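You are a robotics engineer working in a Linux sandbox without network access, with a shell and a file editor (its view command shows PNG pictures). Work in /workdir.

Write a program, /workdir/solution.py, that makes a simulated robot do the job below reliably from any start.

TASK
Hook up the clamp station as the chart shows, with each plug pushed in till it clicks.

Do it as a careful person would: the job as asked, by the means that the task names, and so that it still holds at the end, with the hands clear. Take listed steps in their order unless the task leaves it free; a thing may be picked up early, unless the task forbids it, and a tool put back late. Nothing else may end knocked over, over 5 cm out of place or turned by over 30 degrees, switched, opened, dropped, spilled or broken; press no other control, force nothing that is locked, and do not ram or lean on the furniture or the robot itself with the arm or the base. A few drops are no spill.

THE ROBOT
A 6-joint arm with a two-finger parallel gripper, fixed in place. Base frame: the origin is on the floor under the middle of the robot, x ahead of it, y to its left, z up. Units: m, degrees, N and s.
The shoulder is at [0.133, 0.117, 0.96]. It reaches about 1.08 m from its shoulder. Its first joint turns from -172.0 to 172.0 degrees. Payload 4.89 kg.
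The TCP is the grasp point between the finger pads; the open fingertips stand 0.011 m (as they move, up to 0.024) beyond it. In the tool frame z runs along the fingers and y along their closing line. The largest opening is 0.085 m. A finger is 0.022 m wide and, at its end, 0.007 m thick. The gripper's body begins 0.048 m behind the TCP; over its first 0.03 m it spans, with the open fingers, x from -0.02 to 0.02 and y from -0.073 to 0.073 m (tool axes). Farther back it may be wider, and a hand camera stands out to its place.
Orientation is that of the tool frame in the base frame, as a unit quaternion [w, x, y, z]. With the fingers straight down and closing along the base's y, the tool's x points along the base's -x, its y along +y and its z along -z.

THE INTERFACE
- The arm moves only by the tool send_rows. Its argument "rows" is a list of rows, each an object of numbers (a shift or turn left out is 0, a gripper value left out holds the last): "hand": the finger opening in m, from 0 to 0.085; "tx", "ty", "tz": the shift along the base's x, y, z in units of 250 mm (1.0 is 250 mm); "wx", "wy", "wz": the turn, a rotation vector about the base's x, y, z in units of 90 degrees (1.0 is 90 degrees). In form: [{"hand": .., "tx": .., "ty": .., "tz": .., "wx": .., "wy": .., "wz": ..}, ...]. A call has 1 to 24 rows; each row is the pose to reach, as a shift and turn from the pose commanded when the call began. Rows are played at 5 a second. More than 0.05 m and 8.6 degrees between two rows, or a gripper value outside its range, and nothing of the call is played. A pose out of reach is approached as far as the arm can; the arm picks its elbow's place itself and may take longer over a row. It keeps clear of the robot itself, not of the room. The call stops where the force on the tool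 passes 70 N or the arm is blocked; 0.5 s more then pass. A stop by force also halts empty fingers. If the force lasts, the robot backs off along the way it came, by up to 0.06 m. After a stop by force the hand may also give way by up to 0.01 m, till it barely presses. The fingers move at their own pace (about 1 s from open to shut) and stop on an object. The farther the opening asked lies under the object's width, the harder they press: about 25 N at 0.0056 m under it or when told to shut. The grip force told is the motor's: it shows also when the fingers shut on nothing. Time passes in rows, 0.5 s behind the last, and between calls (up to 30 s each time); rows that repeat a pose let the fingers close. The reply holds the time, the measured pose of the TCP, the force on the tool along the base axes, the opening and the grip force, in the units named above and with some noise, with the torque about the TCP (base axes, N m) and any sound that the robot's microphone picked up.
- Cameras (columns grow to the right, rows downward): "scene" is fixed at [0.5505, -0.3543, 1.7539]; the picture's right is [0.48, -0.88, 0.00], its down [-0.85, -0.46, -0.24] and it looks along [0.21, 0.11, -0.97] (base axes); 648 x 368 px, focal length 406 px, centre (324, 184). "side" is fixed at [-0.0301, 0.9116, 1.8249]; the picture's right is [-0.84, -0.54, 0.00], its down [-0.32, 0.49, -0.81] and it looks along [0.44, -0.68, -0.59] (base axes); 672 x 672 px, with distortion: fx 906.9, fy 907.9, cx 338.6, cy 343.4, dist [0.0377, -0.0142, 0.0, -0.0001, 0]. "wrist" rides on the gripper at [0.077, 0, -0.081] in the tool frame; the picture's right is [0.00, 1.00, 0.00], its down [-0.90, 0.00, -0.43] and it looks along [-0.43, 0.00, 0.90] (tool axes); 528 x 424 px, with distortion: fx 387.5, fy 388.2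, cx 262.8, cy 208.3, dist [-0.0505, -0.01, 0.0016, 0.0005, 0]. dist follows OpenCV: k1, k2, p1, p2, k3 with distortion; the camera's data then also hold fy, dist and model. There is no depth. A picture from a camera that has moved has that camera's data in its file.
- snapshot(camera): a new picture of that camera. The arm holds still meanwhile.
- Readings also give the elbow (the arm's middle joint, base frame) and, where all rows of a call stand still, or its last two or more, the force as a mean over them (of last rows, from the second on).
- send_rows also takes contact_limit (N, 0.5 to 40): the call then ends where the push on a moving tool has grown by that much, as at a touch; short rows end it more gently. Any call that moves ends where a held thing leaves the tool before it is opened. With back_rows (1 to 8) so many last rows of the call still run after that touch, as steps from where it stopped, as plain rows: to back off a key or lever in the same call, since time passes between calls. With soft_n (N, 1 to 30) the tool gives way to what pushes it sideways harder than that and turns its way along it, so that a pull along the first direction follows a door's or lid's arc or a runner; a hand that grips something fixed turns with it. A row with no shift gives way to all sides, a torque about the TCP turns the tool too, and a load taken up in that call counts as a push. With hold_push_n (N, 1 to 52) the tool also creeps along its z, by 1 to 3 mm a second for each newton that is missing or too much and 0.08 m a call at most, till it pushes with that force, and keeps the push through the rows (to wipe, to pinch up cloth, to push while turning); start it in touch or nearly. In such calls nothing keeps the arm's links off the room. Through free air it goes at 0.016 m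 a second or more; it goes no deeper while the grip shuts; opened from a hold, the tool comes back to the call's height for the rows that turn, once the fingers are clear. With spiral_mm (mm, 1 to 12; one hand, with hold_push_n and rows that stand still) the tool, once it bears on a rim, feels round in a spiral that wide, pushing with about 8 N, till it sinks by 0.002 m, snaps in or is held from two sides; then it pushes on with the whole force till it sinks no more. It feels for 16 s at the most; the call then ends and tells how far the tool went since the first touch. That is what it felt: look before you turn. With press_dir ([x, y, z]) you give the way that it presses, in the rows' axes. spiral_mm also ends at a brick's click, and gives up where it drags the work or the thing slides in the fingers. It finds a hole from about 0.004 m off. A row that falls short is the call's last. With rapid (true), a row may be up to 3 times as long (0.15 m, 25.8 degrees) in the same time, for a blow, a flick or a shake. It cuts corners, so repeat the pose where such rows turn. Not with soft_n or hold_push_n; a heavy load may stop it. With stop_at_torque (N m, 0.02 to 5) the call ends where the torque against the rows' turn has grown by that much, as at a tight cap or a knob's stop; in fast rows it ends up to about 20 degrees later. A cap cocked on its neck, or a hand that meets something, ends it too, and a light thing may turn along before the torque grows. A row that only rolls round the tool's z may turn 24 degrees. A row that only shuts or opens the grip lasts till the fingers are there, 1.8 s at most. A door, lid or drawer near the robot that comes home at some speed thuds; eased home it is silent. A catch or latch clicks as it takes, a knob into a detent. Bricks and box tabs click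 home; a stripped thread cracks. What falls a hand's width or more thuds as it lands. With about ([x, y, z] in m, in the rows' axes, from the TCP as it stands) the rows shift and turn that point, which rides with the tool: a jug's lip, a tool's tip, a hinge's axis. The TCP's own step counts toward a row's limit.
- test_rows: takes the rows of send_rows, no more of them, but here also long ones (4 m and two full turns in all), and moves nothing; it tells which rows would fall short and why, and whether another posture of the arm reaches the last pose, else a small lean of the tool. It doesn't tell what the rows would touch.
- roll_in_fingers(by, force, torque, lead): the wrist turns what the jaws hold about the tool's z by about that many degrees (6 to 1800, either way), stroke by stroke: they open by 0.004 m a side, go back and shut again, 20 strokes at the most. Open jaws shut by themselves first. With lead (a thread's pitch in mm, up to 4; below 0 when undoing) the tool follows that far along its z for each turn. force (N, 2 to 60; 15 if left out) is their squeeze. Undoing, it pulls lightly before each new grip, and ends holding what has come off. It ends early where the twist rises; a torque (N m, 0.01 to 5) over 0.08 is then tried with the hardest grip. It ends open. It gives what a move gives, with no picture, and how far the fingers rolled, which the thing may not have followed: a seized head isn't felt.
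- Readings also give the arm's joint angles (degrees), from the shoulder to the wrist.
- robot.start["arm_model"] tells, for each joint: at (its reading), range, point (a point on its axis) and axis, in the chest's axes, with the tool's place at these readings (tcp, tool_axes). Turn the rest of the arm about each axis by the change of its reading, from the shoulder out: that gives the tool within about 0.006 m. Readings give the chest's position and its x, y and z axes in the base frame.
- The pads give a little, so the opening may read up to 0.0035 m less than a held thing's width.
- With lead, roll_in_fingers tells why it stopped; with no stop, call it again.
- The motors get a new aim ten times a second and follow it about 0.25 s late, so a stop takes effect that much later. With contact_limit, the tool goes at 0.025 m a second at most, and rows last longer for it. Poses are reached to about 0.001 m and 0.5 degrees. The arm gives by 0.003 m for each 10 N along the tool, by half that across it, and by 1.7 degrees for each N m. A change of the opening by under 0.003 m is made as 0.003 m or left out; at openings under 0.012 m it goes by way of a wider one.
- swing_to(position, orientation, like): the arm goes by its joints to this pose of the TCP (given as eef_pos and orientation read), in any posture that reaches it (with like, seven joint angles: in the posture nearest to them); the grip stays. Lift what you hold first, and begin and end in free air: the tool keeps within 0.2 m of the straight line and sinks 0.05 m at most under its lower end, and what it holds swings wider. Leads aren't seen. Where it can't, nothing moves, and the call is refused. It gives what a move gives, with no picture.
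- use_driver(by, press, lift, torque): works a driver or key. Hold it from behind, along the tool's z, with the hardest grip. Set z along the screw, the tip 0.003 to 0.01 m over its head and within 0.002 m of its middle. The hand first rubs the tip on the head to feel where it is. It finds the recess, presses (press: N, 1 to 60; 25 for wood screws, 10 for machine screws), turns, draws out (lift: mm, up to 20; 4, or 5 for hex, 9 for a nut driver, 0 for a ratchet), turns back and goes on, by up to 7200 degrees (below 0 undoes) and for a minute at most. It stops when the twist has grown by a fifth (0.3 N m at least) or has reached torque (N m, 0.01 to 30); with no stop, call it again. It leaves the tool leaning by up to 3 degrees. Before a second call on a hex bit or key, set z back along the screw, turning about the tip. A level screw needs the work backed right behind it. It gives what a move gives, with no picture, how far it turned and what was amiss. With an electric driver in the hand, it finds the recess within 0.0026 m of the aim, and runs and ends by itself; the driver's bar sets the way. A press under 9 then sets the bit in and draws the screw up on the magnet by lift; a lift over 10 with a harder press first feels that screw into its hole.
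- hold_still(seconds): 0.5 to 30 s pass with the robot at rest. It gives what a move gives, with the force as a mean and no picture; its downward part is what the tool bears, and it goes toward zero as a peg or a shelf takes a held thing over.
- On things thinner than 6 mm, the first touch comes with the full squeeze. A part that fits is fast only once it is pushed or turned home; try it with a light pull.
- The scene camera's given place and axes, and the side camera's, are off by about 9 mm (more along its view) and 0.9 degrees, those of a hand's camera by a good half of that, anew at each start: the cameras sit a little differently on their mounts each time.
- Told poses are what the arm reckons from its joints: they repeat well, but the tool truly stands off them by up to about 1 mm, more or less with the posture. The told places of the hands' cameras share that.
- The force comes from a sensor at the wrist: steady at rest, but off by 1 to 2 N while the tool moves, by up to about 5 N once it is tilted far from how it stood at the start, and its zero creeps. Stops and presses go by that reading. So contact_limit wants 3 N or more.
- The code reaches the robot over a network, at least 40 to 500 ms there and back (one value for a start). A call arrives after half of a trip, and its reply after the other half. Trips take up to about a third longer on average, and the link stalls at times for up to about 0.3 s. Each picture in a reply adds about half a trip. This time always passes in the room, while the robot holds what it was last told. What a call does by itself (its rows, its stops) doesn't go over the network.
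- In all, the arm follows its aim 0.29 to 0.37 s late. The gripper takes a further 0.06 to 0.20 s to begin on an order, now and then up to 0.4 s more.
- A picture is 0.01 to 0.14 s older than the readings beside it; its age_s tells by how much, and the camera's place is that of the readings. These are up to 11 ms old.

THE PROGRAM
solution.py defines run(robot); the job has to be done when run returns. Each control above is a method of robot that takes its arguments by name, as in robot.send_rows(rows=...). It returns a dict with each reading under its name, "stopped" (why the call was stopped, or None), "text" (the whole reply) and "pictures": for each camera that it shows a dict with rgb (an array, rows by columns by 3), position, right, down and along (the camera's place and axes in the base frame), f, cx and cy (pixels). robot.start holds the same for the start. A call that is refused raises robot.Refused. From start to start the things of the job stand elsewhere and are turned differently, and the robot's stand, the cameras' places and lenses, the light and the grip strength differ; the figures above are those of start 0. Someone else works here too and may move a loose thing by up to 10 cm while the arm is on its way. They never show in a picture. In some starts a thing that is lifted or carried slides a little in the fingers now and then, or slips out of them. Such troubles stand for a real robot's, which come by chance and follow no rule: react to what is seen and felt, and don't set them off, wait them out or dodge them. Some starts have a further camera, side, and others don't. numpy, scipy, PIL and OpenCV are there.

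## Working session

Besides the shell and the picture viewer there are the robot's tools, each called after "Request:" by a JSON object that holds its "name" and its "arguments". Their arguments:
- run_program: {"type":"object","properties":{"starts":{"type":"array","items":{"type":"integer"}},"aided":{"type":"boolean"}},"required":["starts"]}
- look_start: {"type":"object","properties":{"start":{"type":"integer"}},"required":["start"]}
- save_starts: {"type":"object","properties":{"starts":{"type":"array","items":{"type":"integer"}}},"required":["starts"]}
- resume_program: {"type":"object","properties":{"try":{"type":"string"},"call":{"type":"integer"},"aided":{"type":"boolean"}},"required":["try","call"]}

Start 0 reads:
time: 0.0
eef_pos: [0.5425, -0.1425, 1.1099]
orientation: [0.001, 0.001, 1.0, 0.0]
contact_force: [0.0, 0.0, 0.0]
torque: [0.0, 0.0, 0.0]
finger_gap: 0.0852
grasp_force: 0.0
joint angles: [-31.9, -0.9, 0.0, 95.7, 95.0, 89.9, -31.9]
elbow: [0.058, 0.009, 1.3851]
chest position: [0.0, -0.0, 0.9598]
chest axes: [[1.0, -0.0004, 0.0], [0.0004, 1.0, 0.0], [0.0, 0.0, 1.0]]
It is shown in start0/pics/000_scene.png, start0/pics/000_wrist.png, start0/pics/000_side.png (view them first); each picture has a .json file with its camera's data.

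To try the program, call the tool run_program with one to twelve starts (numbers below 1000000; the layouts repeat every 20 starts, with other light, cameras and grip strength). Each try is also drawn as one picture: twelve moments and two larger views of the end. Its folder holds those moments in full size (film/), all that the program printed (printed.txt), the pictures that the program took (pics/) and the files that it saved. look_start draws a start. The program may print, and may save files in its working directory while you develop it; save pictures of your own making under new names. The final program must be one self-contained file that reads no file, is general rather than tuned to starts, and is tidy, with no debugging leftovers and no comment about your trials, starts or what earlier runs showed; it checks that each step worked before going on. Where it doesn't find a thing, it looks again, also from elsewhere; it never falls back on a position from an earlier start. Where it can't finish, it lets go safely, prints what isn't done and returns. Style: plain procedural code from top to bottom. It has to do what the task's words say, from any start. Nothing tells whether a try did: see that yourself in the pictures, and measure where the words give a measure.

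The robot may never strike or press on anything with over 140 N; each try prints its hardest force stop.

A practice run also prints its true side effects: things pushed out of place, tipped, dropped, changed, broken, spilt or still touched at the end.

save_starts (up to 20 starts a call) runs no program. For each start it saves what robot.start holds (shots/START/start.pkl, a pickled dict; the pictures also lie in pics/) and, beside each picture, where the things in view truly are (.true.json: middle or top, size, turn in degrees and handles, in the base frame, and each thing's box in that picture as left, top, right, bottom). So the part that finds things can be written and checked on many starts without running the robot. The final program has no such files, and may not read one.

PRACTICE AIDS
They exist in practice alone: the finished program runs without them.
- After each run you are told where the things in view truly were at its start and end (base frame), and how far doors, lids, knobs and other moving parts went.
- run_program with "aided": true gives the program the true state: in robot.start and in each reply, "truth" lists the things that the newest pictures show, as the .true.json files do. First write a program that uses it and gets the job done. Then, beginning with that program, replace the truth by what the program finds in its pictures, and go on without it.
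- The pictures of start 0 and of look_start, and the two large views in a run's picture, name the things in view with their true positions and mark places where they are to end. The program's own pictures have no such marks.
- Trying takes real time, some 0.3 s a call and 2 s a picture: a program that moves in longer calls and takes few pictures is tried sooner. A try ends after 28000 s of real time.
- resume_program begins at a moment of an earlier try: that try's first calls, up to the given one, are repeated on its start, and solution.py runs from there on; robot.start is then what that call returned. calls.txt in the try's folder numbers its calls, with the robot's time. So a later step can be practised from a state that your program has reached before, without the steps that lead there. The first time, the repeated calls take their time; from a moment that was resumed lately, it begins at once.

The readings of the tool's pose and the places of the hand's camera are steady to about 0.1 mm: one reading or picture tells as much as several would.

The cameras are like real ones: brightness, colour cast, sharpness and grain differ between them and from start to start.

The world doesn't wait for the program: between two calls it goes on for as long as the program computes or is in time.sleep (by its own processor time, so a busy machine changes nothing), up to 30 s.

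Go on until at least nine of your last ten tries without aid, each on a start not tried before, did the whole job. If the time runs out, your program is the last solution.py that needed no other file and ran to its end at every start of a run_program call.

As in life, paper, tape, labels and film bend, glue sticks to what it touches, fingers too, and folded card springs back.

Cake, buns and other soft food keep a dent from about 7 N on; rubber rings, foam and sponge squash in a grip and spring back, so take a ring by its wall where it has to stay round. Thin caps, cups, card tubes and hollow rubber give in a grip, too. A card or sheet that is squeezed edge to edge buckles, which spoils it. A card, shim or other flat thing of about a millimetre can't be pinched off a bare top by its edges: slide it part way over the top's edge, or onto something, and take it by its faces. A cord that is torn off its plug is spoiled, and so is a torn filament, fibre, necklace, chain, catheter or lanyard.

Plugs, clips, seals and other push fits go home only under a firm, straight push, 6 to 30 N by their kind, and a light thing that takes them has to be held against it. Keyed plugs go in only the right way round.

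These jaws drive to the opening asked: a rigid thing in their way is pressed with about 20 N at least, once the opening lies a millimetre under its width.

```bash
cd /workdir; ls -laR . | head -50; cat start0/pics/*.json; nproc; free -g; python3 -c "import cv2, numpy, scipy; print(cv2.__version__, numpy.__version__, scipy.__version__)"
```

```text
.:
total 16
drwxr-xr-x  4 agent agent 4096 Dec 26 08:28 .
drwxr-xr-x 22 root  root  4096 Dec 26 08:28 ..
drwxr-xr-x  2 agent agent 4096 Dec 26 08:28 pics
drwxr-xr-x  3 agent agent 4096 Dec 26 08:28 start0

./pics:
total 8
drwxr-xr-x 2 agent agent 4096 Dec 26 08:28 .
drwxr-xr-x 4 agent agent 4096 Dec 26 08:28 ..

./start0:
total 12
drwxr-xr-x 3 agent agent 4096 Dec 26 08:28 .
drwxr-xr-x 4 agent agent 4096 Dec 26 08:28 ..
drwxr-xr-x 2 agent agent 4096 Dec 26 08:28 pics

./start0/pics:
total 1252
drwxr-xr-x 2 agent agent   4096 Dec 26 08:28 .
drwxr-xr-x 3 agent agent   4096 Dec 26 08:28 ..
-rw-r--r-- 1 agent agent    199 Jan  1  1970 000_scene.json
-rw-r--r-- 1 agent agent 392748 Jan  1  1970 000_scene.png
-rw-r--r-- 1 agent agent    275 Jan  1  1970 000_side.json
-rw-r--r-- 1 agent agent 604259 Jan  1  1970 000_side.png
-rw-r--r-- 1 agent agent    274 Jan  1  1970 000_wrist.json
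-rw-r--r-- 1 agent agent 260804 Jan  1  1970 000_wrist.png
{"position": [0.5505, -0.3543, 1.7539], "right": [0.4765, -0.8791, 0.0], "down": [-0.8543, -0.4631, -0.2359], "along": [0.2074, 0.1124, -0.9718], "f": 406.2, "cx": 324.0, "cy": 184.0, "age_s": 0.033}{"position": [-0.0301, 0.9116, 1.8249], "right": [-0.8386, -0.5448, 0.0], "down": [-0.3206, 0.4936, -0.8085], "along": [0.4404, -0.678, -0.5886], "f": 906.9, "cx": 338.6, "cy": 343.4, "fy": 907.9, "dist": [0.0377, -0.0142, 0.0, -0.0001, 0], "model": "radial", "age_s": 0.036}{"position": [0.4656, -0.1415, 1.1914], "right": [0.0019, 1.0, 0.0001], "down": [0.9011, -0.0017, 0.4335], "along": [0.4335, -0.0006, -0.9011], "f": 387.5, "cx": 262.8, "cy": 208.3, "fy": 388.2, "dist": [-0.0505, -0.01, 0.0016, 0.0005, 0], "model": "radial", "age_s": 0.035}2
               total        used        free      shared  buff/cache   available
Mem:               3           0           3           0           0           3
Swap:              0           0           0
4.12.0 2.3.5 1.16.1
```

View /workdir/start0/pics/000_scene.png

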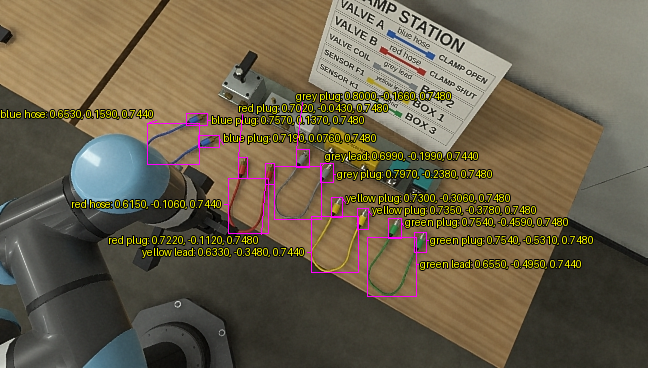

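View /workdir/start0/pics/000_wrist.png

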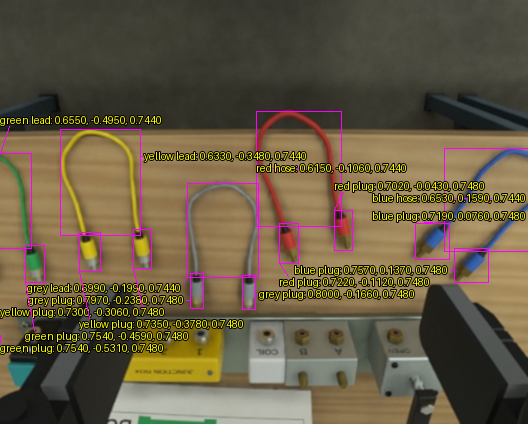

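View /workdir/start0/pics/000_side.png

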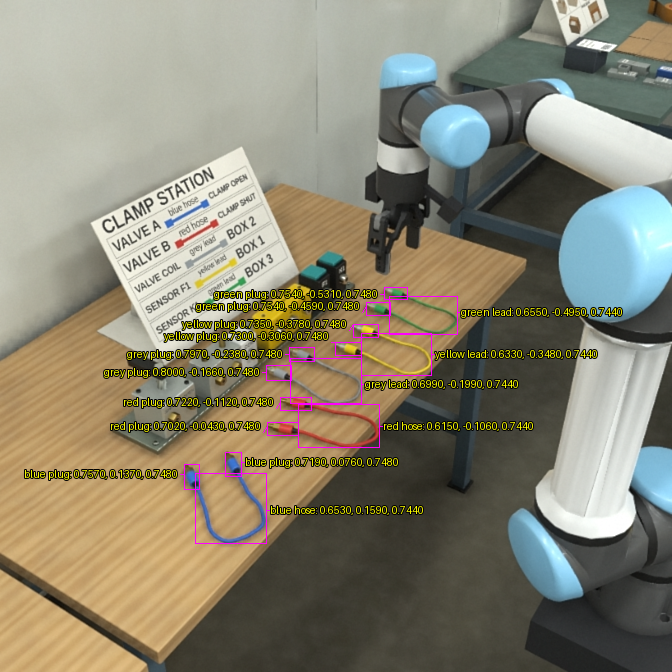

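Request:
{"name": "save_starts", "arguments": {"starts": [0,1,2,3,4,5,6,7,8,9,10,11,12,13,14,15,16,17,18,19]}}

```text
shots/0: start.pkl, pics/000_scene.true.json, pics/000_wrist.true.json, pics/000_side.true.json
shots/1: start.pkl, pics/000_scene.true.json, pics/000_wrist.true.json, pics/000_side.true.json
shots/2: start.pkl, pics/000_scene.true.json, pics/000_wrist.true.json, pics/000_side.true.json
shots/3: start.pkl, pics/000_scene.true.json, pics/000_wrist.true.json, pics/000_side.true.json
shots/4: start.pkl, pics/000_scene.true.json, pics/000_wrist.true.json, pics/000_side.true.json
shots/5: start.pkl, pics/000_scene.true.json, pics/000_wrist.true.json, pics/000_side.true.json
shots/6: start.pkl, pics/000_scene.true.json, pics/000_wrist.true.json, pics/000_side.true.json
shots/7: start.pkl, pics/000_scene.true.json, pics/000_wrist.true.json, pics/000_side.true.json
shots/8: start.pkl, pics/000_scene.true.json, pics/000_wrist.true.json, pics/000_side.true.json
shots/9: start.pkl, pics/000_scene.true.json, pics/000_wrist.true.json, pics/000_side.true.json
shots/10: start.pkl, pics/000_scene.true.json, pics/000_wrist.true.json, pics/000_side.true.json
shots/11: start.pkl, pics/000_scene.true.json, pics/000_wrist.true.json, pics/000_side.true.json
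shots/12: start.pkl, pics/000_scene.true.json, pics/000_wrist.true.json, pics/000_side.true.json
shots/13: start.pkl, pics/000_scene.true.json, pics/000_wrist.true.json, pics/000_side.true.json
shots/14: start.pkl, pics/000_scene.true.json, pics/000_wrist.true.json, pics/000_side.true.json
shots/15: start.pkl, pics/000_scene.true.json, pics/000_wrist.true.json, pics/000_side.true.json
shots/16: start.pkl, pics/000_scene.true.json, pics/000_wrist.true.json, pics/000_side.true.json
shots/17: start.pkl, pics/000_scene.true.json, pics/000_wrist.true.json, pics/000_side.true.json
shots/18: start.pkl, pics/000_scene.true.json, pics/000_wrist.true.json, pics/000_side.true.json
shots/19: start.pkl, pics/000_scene.true.json, pics/000_wrist.true.json, pics/000_side.true.json
```

```bash
cd /workdir; ls -R shots/0 shots/1; cat shots/0/pics/000_scene.true.json | python3 -m json.tool | head -150; python3 -c "
import pickle
d=pickle.load(open('shots/0/start.pkl','rb'))
for k,v in d.items():
    if k!='pictures': print(k,':',v)
for k,v in d['pictures'].items():
    print(k,{a:(b if a!='rgb' else b.shape) for a,b in v.items()})
"
```

```text
shots/0:
pics
start.pkl

shots/0/pics:
000_scene.json
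000_scene.png
000_scene.true.json
000_side.json
000_side.png
000_side.true.json
000_wrist.json
000_wrist.png
000_wrist.true.json

shots/1:
pics
start.pkl

shots/1/pics:
000_scene.json
000_scene.png
000_scene.true.json
000_side.json
000_side.png
000_side.true.json
000_wrist.json
000_wrist.png
000_wrist.true.json
{
    "time_s": 0.0,
    "things": [
        {
            "name": "blue hose",
            "centre": [
                0.653,
                0.159,
                0.744
            ],
            "corners": [
                [
                    0.696,
                    0.09,
                    0.748
                ],
                [
                    0.734,
                    0.151,
                    0.748
                ],
                [
                    0.63,
                    0.213,
                    0.743
                ],
                [
                    0.597,
                    0.155,
                    0.743
                ]
            ],
            "top_z": 0.749,
            "box": [
                147,
                123,
                199,
                164
            ]
        },
        {
            "name": "blue plug",
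            "centre": [
                0.757,
                0.137,
                0.748
            ],
            "size": [
                0.017,
                0.017,
                0.058
            ],
            "yaw": -122.0,
            "tilt": 90,
            "foot_top_z": [
                0.74,
                0.757
            ],
            "box": [
                186,
                113,
                207,
                125
            ]
        },
        {
            "name": "blue plug",
            "centre": [
                0.719,
                0.076,
                0.748
            ],
            "size": [
                0.017,
                0.017,
                0.058
            ],
            "yaw": -121.0,
            "tilt": 90,
            "foot_top_z": [
                0.74,
                0.757
            ],
            "box": [
                198,
                135,
                219,
                147
            ]
        },
        {
            "name": "red hose",
            "centre": [
                0.615,
                -0.106,
                0.744
            ],
            "corners": [
                [
                    0.575,
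                    -0.147,
                    0.743
                ],
                [
                    0.696,
                    -0.12,
                    0.748
                ],
                [
                    0.676,
                    -0.051,
                    0.748
                ],
                [
                    0.556,
                    -0.108,
                    0.743
                ]
            ],
            "top_z": 0.749,
            "box": [
                228,
                178,
                268,
                233
            ]
        },
        {
            "name": "red plug",
            "centre": [
                0.702,
                -0.043,
                0.748
            ],
            "size": [
                0.017,
                0.017,
                0.058
            ],
            "yaw": -74.0,
            "tilt": 90,
            "foot_top_z": [
                0.74,
                0.757
            ],
            "box": [
                238,
                157,
                247,
                178
stopped : None
text : time: 0.0
eef_pos: [0.5425, -0.1425, 1.1099]
orientation: [0.001, 0.001, 1.0, 0.0]
contact_force: [0.0, 0.0, 0.0]
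torque: [0.0, 0.0, 0.0]
finger_gap: 0.0852
grasp_force: 0.0
joint angles: [-31.9, -0.9, 0.0, 95.7, 95.0, 89.9, -31.9]
elbow: [0.058, 0.009, 1.3851]
chest position: [0.0, -0.0, 0.9598]
chest axes: [[1.0, -0.0004, 0.0], [0.0004, 1.0, 0.0], [0.0, 0.0, 1.0]]
time : 0.0
eef_pos : [0.5425, -0.1425, 1.1099]
orientation : [0.001, 0.001, 1.0, 0.0]
contact_force : [0.0, 0.0, 0.0]
torque : [0.0, 0.0, 0.0]
finger_gap : 0.0852
grasp_force : 0.0
joint angles : [-31.9, -0.9, 0.0, 95.7, 95.0, 89.9, -31.9]
elbow : [0.058, 0.009, 1.3851]
chest position : [0.0, -0.0, 0.9598]
chest axes : [[1.0, -0.0004, 0.0], [0.0004, 1.0, 0.0], [0.0, 0.0, 1.0]]
arm_model : {'at': [-31.9, -0.87, 0.0, 95.74, 94.99, 89.94, -31.87], 'range': [[-170.0, 170.0], [-95.0, 112.0], [0.0, 0.0], [2.0, 164.0], [-66.0, 273.0], [-170.0, 170.0], [-175.0, 175.0]], 'point': [[0.06, 0.0, 0.0], [0.1329, 0.1172, 0.0], [0.1329, 0.1172, 0.0], [0.0582, 0.0093, 0.425], [0.3898, -0.1971, 0.3916], [0.4569, -0.0893, 0.3916], [0.5421, -0.1421, 0.2918]], 'axis': [[0.0, 0.0, 1.0], [0.5285, 0.8489, 0.0], [0.0, 0.0, 0.0], [0.5285, 0.8489, 0.0], [-0.5285, -0.8489, 0.0], [-0.8489, 0.5285, -0.002], [0.0022, -0.0003, -1.0]], 'slides': [False, False, False, False, False, False, False], 'tcp': [0.5424, -0.1422, 0.1498], 'tool_axes': [[-1.0, 0.0006, -0.0022], [0.0006, 1.0, -0.0003], [0.0022, -0.0003, -1.0]]}
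scene {'position': array([ 0.5505, -0.3543,  1.7539]), 'right': array([ 0.4765, -0.8791,  0.    ]), 'down': array([-0.8543, -0.4631, -0.2359]), 'along': array([ 0.2074,  0.1124, -0.9718]), 'f': 406.2, 'cx': 324.0, 'cy': 184.0, 'age_s': 0.033, 'rgb': (368, 648, 3)}
wrist {'position': array([ 0.4656, -0.1415,  1.1914]), 'right': array([1.9e-03, 1.0e+00, 1.0e-04]), 'down': array([ 0.9011, -0.0017,  0.4335]), 'along': array([ 4.335e-01, -6.000e-04, -9.011e-01]), 'f': 387.5, 'cx': 262.8, 'cy': 208.3, 'fy': 388.2, 'dist': array([-0.0505, -0.01  ,  0.0016,  0.0005,  0.    ]), 'model': 'radial', 'age_s': 0.035, 'rgb': (424, 528, 3)}
side {'position': array([-0.0301,  0.9116,  1.8249]), 'right': array([-0.8386, -0.5448,  0.    ]), 'down': array([-0.3206,  0.4936, -0.8085]), 'along': array([ 0.4404, -0.678 , -0.5886]), 'f': 906.9, 'cx': 338.6, 'cy': 343.4, 'fy': 907.9, 'dist': array([ 0.0377, -0.0142,  0.    , -0.0001,  0.    ]), 'model': 'radial', 'age_s': 0.036, 'rgb': (672, 672, 3)}
```

```bash
cd /workdir; python3 -c "
import json
for s in [0,1]:
  for c in ['scene','wrist','side']:
    d=json.load(open(f'shots/{s}/pics/000_{c}.true.json'))
    print(s,c,[k for k in d])
    for t in d['things']:
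        if c=='scene' or 'plug' not in t['name'] and 'lead' not in t['name'] and 'hose' not in t['name']: print('   ',t)
"
mkdir -p v; python3 -c "
import pickle,numpy as np,cv2
ims=[]
for s in range(20):
    d=pickle.load(open(f'shots/{s}/start.pkl','rb'))
    print(s,d['eef_pos'],d['orientation'],d['chest position'],d['joint angles'],{k:(v['rgb'].shape,v['f'],np.round(v['position'],2).tolist()) for k,v in d['pictures'].items()})
"
```

```text
0 scene ['time_s', 'things']
    {'name': 'blue hose', 'centre': [0.653, 0.159, 0.744], 'corners': [[0.696, 0.09, 0.748], [0.734, 0.151, 0.748], [0.63, 0.213, 0.743], [0.597, 0.155, 0.743]], 'top_z': 0.749, 'box': [147, 123, 199, 164]}
    {'name': 'blue plug', 'centre': [0.757, 0.137, 0.748], 'size': [0.017, 0.017, 0.058], 'yaw': -122.0, 'tilt': 90, 'foot_top_z': [0.74, 0.757], 'box': [186, 113, 207, 125]}
    {'name': 'blue plug', 'centre': [0.719, 0.076, 0.748], 'size': [0.017, 0.017, 0.058], 'yaw': -121.0, 'tilt': 90, 'foot_top_z': [0.74, 0.757], 'box': [198, 135, 219, 147]}
    {'name': 'red hose', 'centre': [0.615, -0.106, 0.744], 'corners': [[0.575, -0.147, 0.743], [0.696, -0.12, 0.748], [0.676, -0.051, 0.748], [0.556, -0.108, 0.743]], 'top_z': 0.749, 'box': [228, 178, 268, 233]}
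    {'name': 'red plug', 'centre': [0.702, -0.043, 0.748], 'size': [0.017, 0.017, 0.058], 'yaw': -74.0, 'tilt': 90, 'foot_top_z': [0.74, 0.757], 'box': [238, 157, 247, 178]}
    {'name': 'red plug', 'centre': [0.722, -0.112, 0.748], 'size': [0.017, 0.017, 0.058], 'yaw': -73.0, 'tilt': 90, 'foot_top_z': [0.74, 0.757], 'box': [265, 163, 274, 184]}
    {'name': 'grey lead', 'centre': [0.699, -0.199, 0.744], 'corners': [[0.658, -0.232, 0.742], [0.772, -0.237, 0.748], [0.774, -0.165, 0.748], [0.653, -0.172, 0.742]], 'top_z': 0.749, 'box': [274, 166, 321, 219]}
    {'name': 'grey plug', 'centre': [0.8, -0.166, 0.748], 'size': [0.017, 0.017, 0.055], 'yaw': -92.0, 'tilt': 90, 'foot_top_z': [0.74, 0.757], 'box': [296, 149, 309, 167]}
    {'name': 'grey plug', 'centre': [0.797, -0.238, 0.748], 'size': [0.017, 0.017, 0.055], 'yaw': -92.0, 'tilt': 90, 'foot_top_z': [0.74, 0.757], 'box': [320, 163, 333, 182]}
    {'name': 'yellow lead', 'centre': [0.633, -0.348, 0.744], 'corners': [[0.585, -0.372, 0.742], [0.709, -0.379, 0.748], [0.705, -0.308, 0.748], [0.589, -0.314, 0.742]], 'top_z': 0.749, 'box': [311, 216, 358, 272]}
    {'name': 'yellow plug', 'centre': [0.73, -0.306, 0.748], 'size': [0.017, 0.017, 0.055], 'yaw': -86.0, 'tilt': 90, 'foot_top_z': [0.74, 0.757], 'box': [331, 197, 342, 217]}
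    {'name': 'yellow plug', 'centre': [0.735, -0.378, 0.748], 'size': [0.017, 0.017, 0.055], 'yaw': -86.0, 'tilt': 90, 'foot_top_z': [0.74, 0.757], 'box': [357, 208, 368, 229]}
    {'name': 'green lead', 'centre': [0.655, -0.495, 0.744], 'corners': [[0.608, -0.529, 0.742], [0.728, -0.531, 0.748], [0.728, -0.459, 0.748], [0.609, -0.464, 0.742]], 'top_z': 0.749, 'box': [367, 237, 416, 296]}
    {'name': 'green plug', 'centre': [0.754, -0.459, 0.748], 'size': [0.017, 0.017, 0.055], 'yaw': -90.0, 'tilt': 90, 'foot_top_z': [0.74, 0.757], 'box': [388, 218, 401, 238]}
    {'name': 'green plug', 'centre': [0.754, -0.531, 0.748], 'size': [0.017, 0.017, 0.055], 'yaw': -90.0, 'tilt': 90, 'foot_top_z': [0.74, 0.757], 'box': [414, 232, 426, 252]}
0 wrist ['time_s', 'things']
0 side ['time_s', 'things']
1 scene ['time_s', 'things']
    {'name': 'blue hose', 'centre': [0.643, 0.154, 0.744], 'corners': [[0.616, 0.105, 0.743], [0.725, 0.153, 0.748], [0.694, 0.218, 0.748], [0.586, 0.165, 0.743]], 'top_z': 0.749, 'box': [296, 280, 386, 314]}
    {'name': 'blue plug', 'centre': [0.718, 0.229, 0.748], 'size': [0.017, 0.017, 0.058], 'yaw': -65.0, 'tilt': 90, 'foot_top_z': [0.74, 0.757], 'box': [266, 307, 306, 321]}
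    {'name': 'blue plug', 'centre': [0.749, 0.164, 0.748], 'size': [0.017, 0.017, 0.058], 'yaw': -65.0, 'tilt': 90, 'foot_top_z': [0.74, 0.757], 'box': [259, 283, 296, 295]}
    {'name': 'red hose', 'centre': [0.61, -0.018, 0.746], 'corners': [[0.579, -0.066, 0.748], [0.69, -0.011, 0.749], [0.659, 0.047, 0.748], [0.553, -0.033, 0.745]], 'top_z': 0.75, 'box': [334, 238, 410, 263]}
    {'name': 'red plug', 'centre': [0.683, 0.059, 0.748], 'size': [0.017, 0.017, 0.058], 'yaw': -63.0, 'tilt': 90, 'foot_top_z': [0.739, 0.758], 'box': [314, 257, 347, 269]}
    {'name': 'red plug', 'centre': [0.714, 0.003, 0.749], 'size': [0.017, 0.017, 0.058], 'yaw': -60.0, 'tilt': 89, 'foot_top_z': [0.739, 0.758], 'box': [304, 242, 335, 253]}
    {'name': 'grey lead', 'centre': [0.635, -0.064, 0.744], 'corners': [[0.681, -0.131, 0.748], [0.717, -0.069, 0.748], [0.617, -0.015, 0.742], [0.583, -0.074, 0.742]], 'top_z': 0.749, 'box': [325, 222, 394, 253]}
    {'name': 'grey plug', 'centre': [0.739, -0.082, 0.748], 'size': [0.017, 0.017, 0.055], 'yaw': -120.0, 'tilt': 90, 'foot_top_z': [0.74, 0.757], 'box': [304, 223, 326, 236]}
    {'name': 'grey plug', 'centre': [0.703, -0.144, 0.748], 'size': [0.017, 0.017, 0.055], 'yaw': -120.0, 'tilt': 90, 'foot_top_z': [0.74, 0.757], 'box': [326, 214, 349, 225]}
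    {'name': 'yellow lead', 'centre': [0.679, -0.227, 0.744], 'corners': [[0.752, -0.262, 0.748], [0.753, -0.193, 0.748], [0.637, -0.191, 0.742], [0.628, -0.248, 0.742]], 'top_z': 0.749, 'box': [320, 198, 381, 219]}
    {'name': 'yellow plug', 'centre': [0.778, -0.194, 0.748], 'size': [0.017, 0.017, 0.055], 'yaw': -91.0, 'tilt': 90, 'foot_top_z': [0.74, 0.757], 'box': [295, 204, 320, 213]}
    {'name': 'yellow plug', 'centre': [0.778, -0.262, 0.748], 'size': [0.017, 0.017, 0.055], 'yaw': -90.0, 'tilt': 90, 'foot_top_z': [0.74, 0.757], 'box': [302, 194, 326, 203]}
    {'name': 'green lead', 'centre': [0.628, -0.325, 0.744], 'corners': [[0.688, -0.379, 0.748], [0.706, -0.324, 0.748], [0.595, -0.28, 0.742], [0.574, -0.341, 0.742]], 'top_z': 0.749, 'box': [348, 185, 405, 206]}
    {'name': 'green plug', 'centre': [0.729, -0.335, 0.748], 'size': [0.017, 0.017, 0.055], 'yaw': -115.0, 'tilt': 90, 'foot_top_z': [0.74, 0.757], 'box': [330, 186, 349, 195]}
    {'name': 'green plug', 'centre': [0.712, -0.387, 0.748], 'size': [0.017, 0.017, 0.055], 'yaw': -108.0, 'tilt': 90, 'foot_top_z': [0.74, 0.757], 'box': [339, 180, 359, 189]}
1 wrist ['time_s', 'things']
1 side ['time_s', 'things']
0 [0.5425, -0.1425, 1.1099] [0.001, 0.001, 1.0, 0.0] [0.0, -0.0, 0.9598] [-31.9, -0.9, 0.0, 95.7, 95.0, 89.9, -31.9] {'scene': ((368, 648, 3), 406.2, [0.55, -0.35, 1.75]), 'wrist': ((424, 528, 3), 387.5, [0.47, -0.14, 1.19]), 'side': ((672, 672, 3), 906.9, [-0.03, 0.91, 1.82])}
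1 [0.3643, -0.4731, 1.1287] [0.0, 0.0, 1.0, 0.0] [0.0001, 0.0003, 0.9599] [-71.0, 7.4, 0.0, 84.2, 91.6, 90.0, -71.0] {'scene': ((368, 648, 3), 505.5, [0.56, 0.83, 1.15]), 'wrist': ((424, 528, 3), 387.5, [0.29, -0.47, 1.21]), 'side': ((672, 672, 3), 754.3, [0.24, 0.43, 1.59])}
2 [0.5603, -0.1365, 1.0231] [0.0, 0.0, 1.0, 0.0] [0.0001, -0.0001, 0.96] [-30.2, 3.7, 0.0, 103.9, 107.6, 90.0, -30.2] {'scene': ((368, 648, 3), 392.1, [0.36, 0.53, 1.2]), 'wrist': ((424, 528, 3), 387.5, [0.48, -0.14, 1.1]), 'side': ((672, 672, 3), 646.7, [0.32, -0.81, 1.39])}
3 [0.4618, 0.1885, 1.0461] [0.0, 0.0, 1.0, 0.0] [0.0002, -0.0001, 0.96] [7.5, -7.8, 0.0, 111.5, 103.7, 90.0, 7.6] {'scene': ((368, 648, 3), 479.5, [0.11, 0.55, 1.12]), 'wrist': ((424, 528, 3), 387.5, [0.38, 0.19, 1.13]), 'side': ((672, 672, 3), 906.9, [-0.03, -1.42, 1.76])}
4 [0.5424, -0.1426, 1.1025] [0.001, 0.001, 1.0, 0.0] [0.0, -0.0002, 0.9599] [-31.9, -0.7, 0.0, 96.6, 96.0, 90.0, -31.9] {'scene': ((368, 648, 3), 460.5, [0.3, 0.49, 1.13]), 'wrist': ((424, 528, 3), 387.5, [0.47, -0.14, 1.18]), 'side': ((672, 672, 3), 906.9, [0.31, 1.15, 1.69])}
5 [0.4369, -0.4138, 1.0617] [0.0, 0.0, 1.0, 0.001] [0.0001, 0.0001, 0.96] [-61.6, 8.0, 0.0, 93.3, 101.3, 90.0, -61.6] {'scene': ((368, 648, 3), 412.3, [0.54, 0.65, 1.43]), 'wrist': ((424, 528, 3), 387.5, [0.36, -0.41, 1.14]), 'side': ((672, 672, 3), 906.9, [-0.07, 1.05, 1.85])}
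6 [0.5736, 0.1922, 1.021] [0.001, 0.0, 1.0, 0.0] [0.0001, -0.0001, 0.9599] [6.4, 7.8, 0.0, 99.7, 107.6, 90.1, 6.4] {'scene': ((368, 648, 3), 434.9, [0.56, -0.36, 1.72]), 'wrist': ((424, 528, 3), 387.5, [0.5, 0.19, 1.1]), 'side': ((672, 672, 3), 872.9, [0.04, -0.93, 1.53])}
7 [0.6206, -0.0721, 1.0546] [-0.001, -0.001, 1.0, 0.0] [-0.0001, -0.0, 0.96] [-21.0, 9.0, 0.0, 93.2, 102.1, 90.0, -21.1] {'scene': ((368, 648, 3), 505.5, [0.25, 0.5, 1.14]), 'wrist': ((424, 528, 3), 387.5, [0.54, -0.07, 1.14]), 'side': ((672, 672, 3), 589.4, [0.49, -0.87, 1.44])}
8 [0.5834, -0.0561, 1.095] [0.0, 0.001, 1.0, 0.0] [0.0, 0.0002, 0.9599] [-20.8, 2.7, 0.0, 94.3, 97.0, 90.0, -20.8] {'scene': ((368, 648, 3), 431.8, [0.34, 0.46, 1.51]), 'wrist': ((424, 528, 3), 387.5, [0.51, -0.06, 1.18]), 'side': ((672, 672, 3), 626.2, [0.17, -0.59, 1.51])}
9 [0.3011, -0.5441, 1.1146] [0.0, 0.0, 1.0, 0.0] [-0.0, 0.0001, 0.96] [-79.1, 12.0, 0.0, 80.8, 92.8, 90.0, -79.1] {'scene': ((368, 648, 3), 444.1, [0.26, 0.65, 1.14]), 'wrist': ((424, 528, 3), 387.5, [0.22, -0.54, 1.2]), 'side': ((672, 672, 3), 738.2, [0.3, 0.33, 1.65])}
10 [0.4851, -0.2053, 1.0681] [0.0, 0.0, 1.0, 0.0] [0.0002, -0.0, 0.9598] [-42.2, -4.4, 0.0, 105.2, 100.8, 90.0, -42.2] {'scene': ((368, 648, 3), 472.4, [0.51, -0.3, 1.74]), 'wrist': ((424, 528, 3), 387.5, [0.41, -0.2, 1.15]), 'side': ((672, 672, 3), 906.9, [0.21, 0.6, 1.71])}
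11 [0.5638, -0.0711, 1.0236] [-0.004, -0.001, 1.0, -0.001] [0.0001, 0.0001, 0.96] [-23.2, 2.5, 0.0, 105.0, 107.2, 90.2, -23.3] {'scene': ((368, 648, 3), 367.2, [0.54, -0.11, 1.76]), 'wrist': ((424, 528, 3), 387.5, [0.49, -0.07, 1.11]), 'side': ((672, 672, 3), 906.9, [0.29, -0.97, 1.73])}
12 [0.5512, 0.2288, 1.1276] [-0.001, 0.001, 1.0, 0.0] [-0.0001, 0.0001, 0.96] [10.7, 4.6, 0.0, 87.5, 92.0, 90.0, 10.8] {'scene': ((368, 648, 3), 505.5, [0.22, 0.52, 1.27]), 'wrist': ((424, 528, 3), 387.5, [0.47, 0.23, 1.21]), 'side': ((672, 672, 3), 679.8, [0.58, -0.93, 1.54])}
13 [0.3548, -0.3137, 1.0502] [0.001, 0.0, 1.0, -0.001] [0.0, -0.0, 0.96] [-64.9, -10.0, 0.0, 112.7, 102.9, 90.0, -64.9] {'scene': ((368, 648, 3), 417.6, [0.32, 0.55, 1.39]), 'wrist': ((424, 528, 3), 387.5, [0.28, -0.31, 1.13]), 'side': ((672, 672, 3), 906.9, [0.2, -1.05, 1.66])}
14 [0.5604, 0.001, 1.0949] [-0.001, 0.002, 1.0, -0.001] [-0.0001, -0.0002, 0.9601] [-15.4, -0.9, 0.0, 97.9, 97.0, 90.1, -15.2] {'scene': ((368, 648, 3), 459.4, [0.71, -0.87, 1.36]), 'wrist': ((424, 528, 3), 387.5, [0.48, 0.0, 1.18]), 'side': ((672, 672, 3), 752.2, [0.54, 0.68, 1.36])}
15 [0.3449, -0.2867, 1.038] [0.0, -0.001, 1.0, 0.0] [0.0001, 0.0, 0.9599] [-64.5, -13.6, 0.0, 117.3, 103.8, 90.0, -64.6] {'scene': ((368, 648, 3), 426.0, [0.2, 0.66, 1.21]), 'wrist': ((424, 528, 3), 387.5, [0.27, -0.29, 1.12]), 'side': ((672, 672, 3), 906.9, [0.41, 0.63, 1.92])}
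16 [0.3131, -0.4269, 1.1058] [0.0, 0.0, 1.0, 0.0] [0.0, 0.0, 0.9601] [-75.0, -1.7, 0.0, 97.0, 95.4, 90.0, -75.0] {'scene': ((368, 648, 3), 505.5, [0.15, 0.49, 1.12]), 'wrist': ((424, 528, 3), 387.5, [0.24, -0.43, 1.19]), 'side': ((672, 672, 3), 906.9, [0.34, -0.99, 1.84])}
17 [0.4175, -0.1291, 1.0419] [0.0, -0.001, 1.0, -0.001] [-0.0, 0.0, 0.96] [-40.5, -17.5, 0.0, 119.5, 102.1, 90.1, -40.5] {'scene': ((368, 648, 3), 463.4, [0.26, 0.53, 1.07]), 'wrist': ((424, 528, 3), 387.5, [0.34, -0.13, 1.12]), 'side': ((672, 672, 3), 560.6, [0.38, -0.77, 1.58])}
18 [0.268, -0.395, 1.1178] [0.0, 0.0, 1.0, 0.0] [-0.0, -0.0, 0.9598] [-79.7, -8.9, 0.0, 101.8, 92.9, 90.0, -79.7] {'scene': ((368, 648, 3), 450.4, [0.53, -1.0, 1.13]), 'wrist': ((424, 528, 3), 387.5, [0.19, -0.4, 1.2]), 'side': ((672, 672, 3), 736.9, [0.26, 0.52, 1.38])}
19 [0.5184, -0.1359, 1.0308] [0.0, 0.0, 1.0, 0.0] [-0.0001, 0.0002, 0.9601] [-32.8, -2.2, 0.0, 108.8, 106.6, 90.0, -32.7] {'scene': ((368, 648, 3), 354.4, [0.52, 0.05, 1.72]), 'wrist': ((424, 528, 3), 387.5, [0.44, -0.14, 1.11]), 'side': ((672, 672, 3), 618.3, [0.58, -0.66, 1.63])}
```

```bash
cd /workdir; python3 -c "
import pickle,numpy as np,cv2
for c in ['scene','wrist','side']:
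  ims=[]
  for s in range(20):
    d=pickle.load(open(f'shots/{s}/start.pkl','rb'))
    im=d['pictures'][c]['rgb'][:,:,::-1].copy()
    cv2.putText(im,str(s),(5,25),0,0.9,(0,255,255),2)
    ims.append(im)
  n={'scene':(3,4),'wrist':(3,3),'side':(3,2)}[c]
  k=n[0]*n[1]
  for j in range(0,20,k):
    sub=ims[j:j+k]
    while len(sub)<k: sub.append(np.zeros_like(ims[0]))
    cv2.imwrite(f'v/m_{c}_{j}.png',np.vstack([np.hstack(sub[r*n[0]:(r+1)*n[0]]) for r in range(n[1])]))
"; ls v
```

```text
m_scene_0.png
m_scene_12.png
m_side_0.png
m_side_12.png
m_side_18.png
m_side_6.png
m_wrist_0.png
m_wrist_18.png
m_wrist_9.png
```

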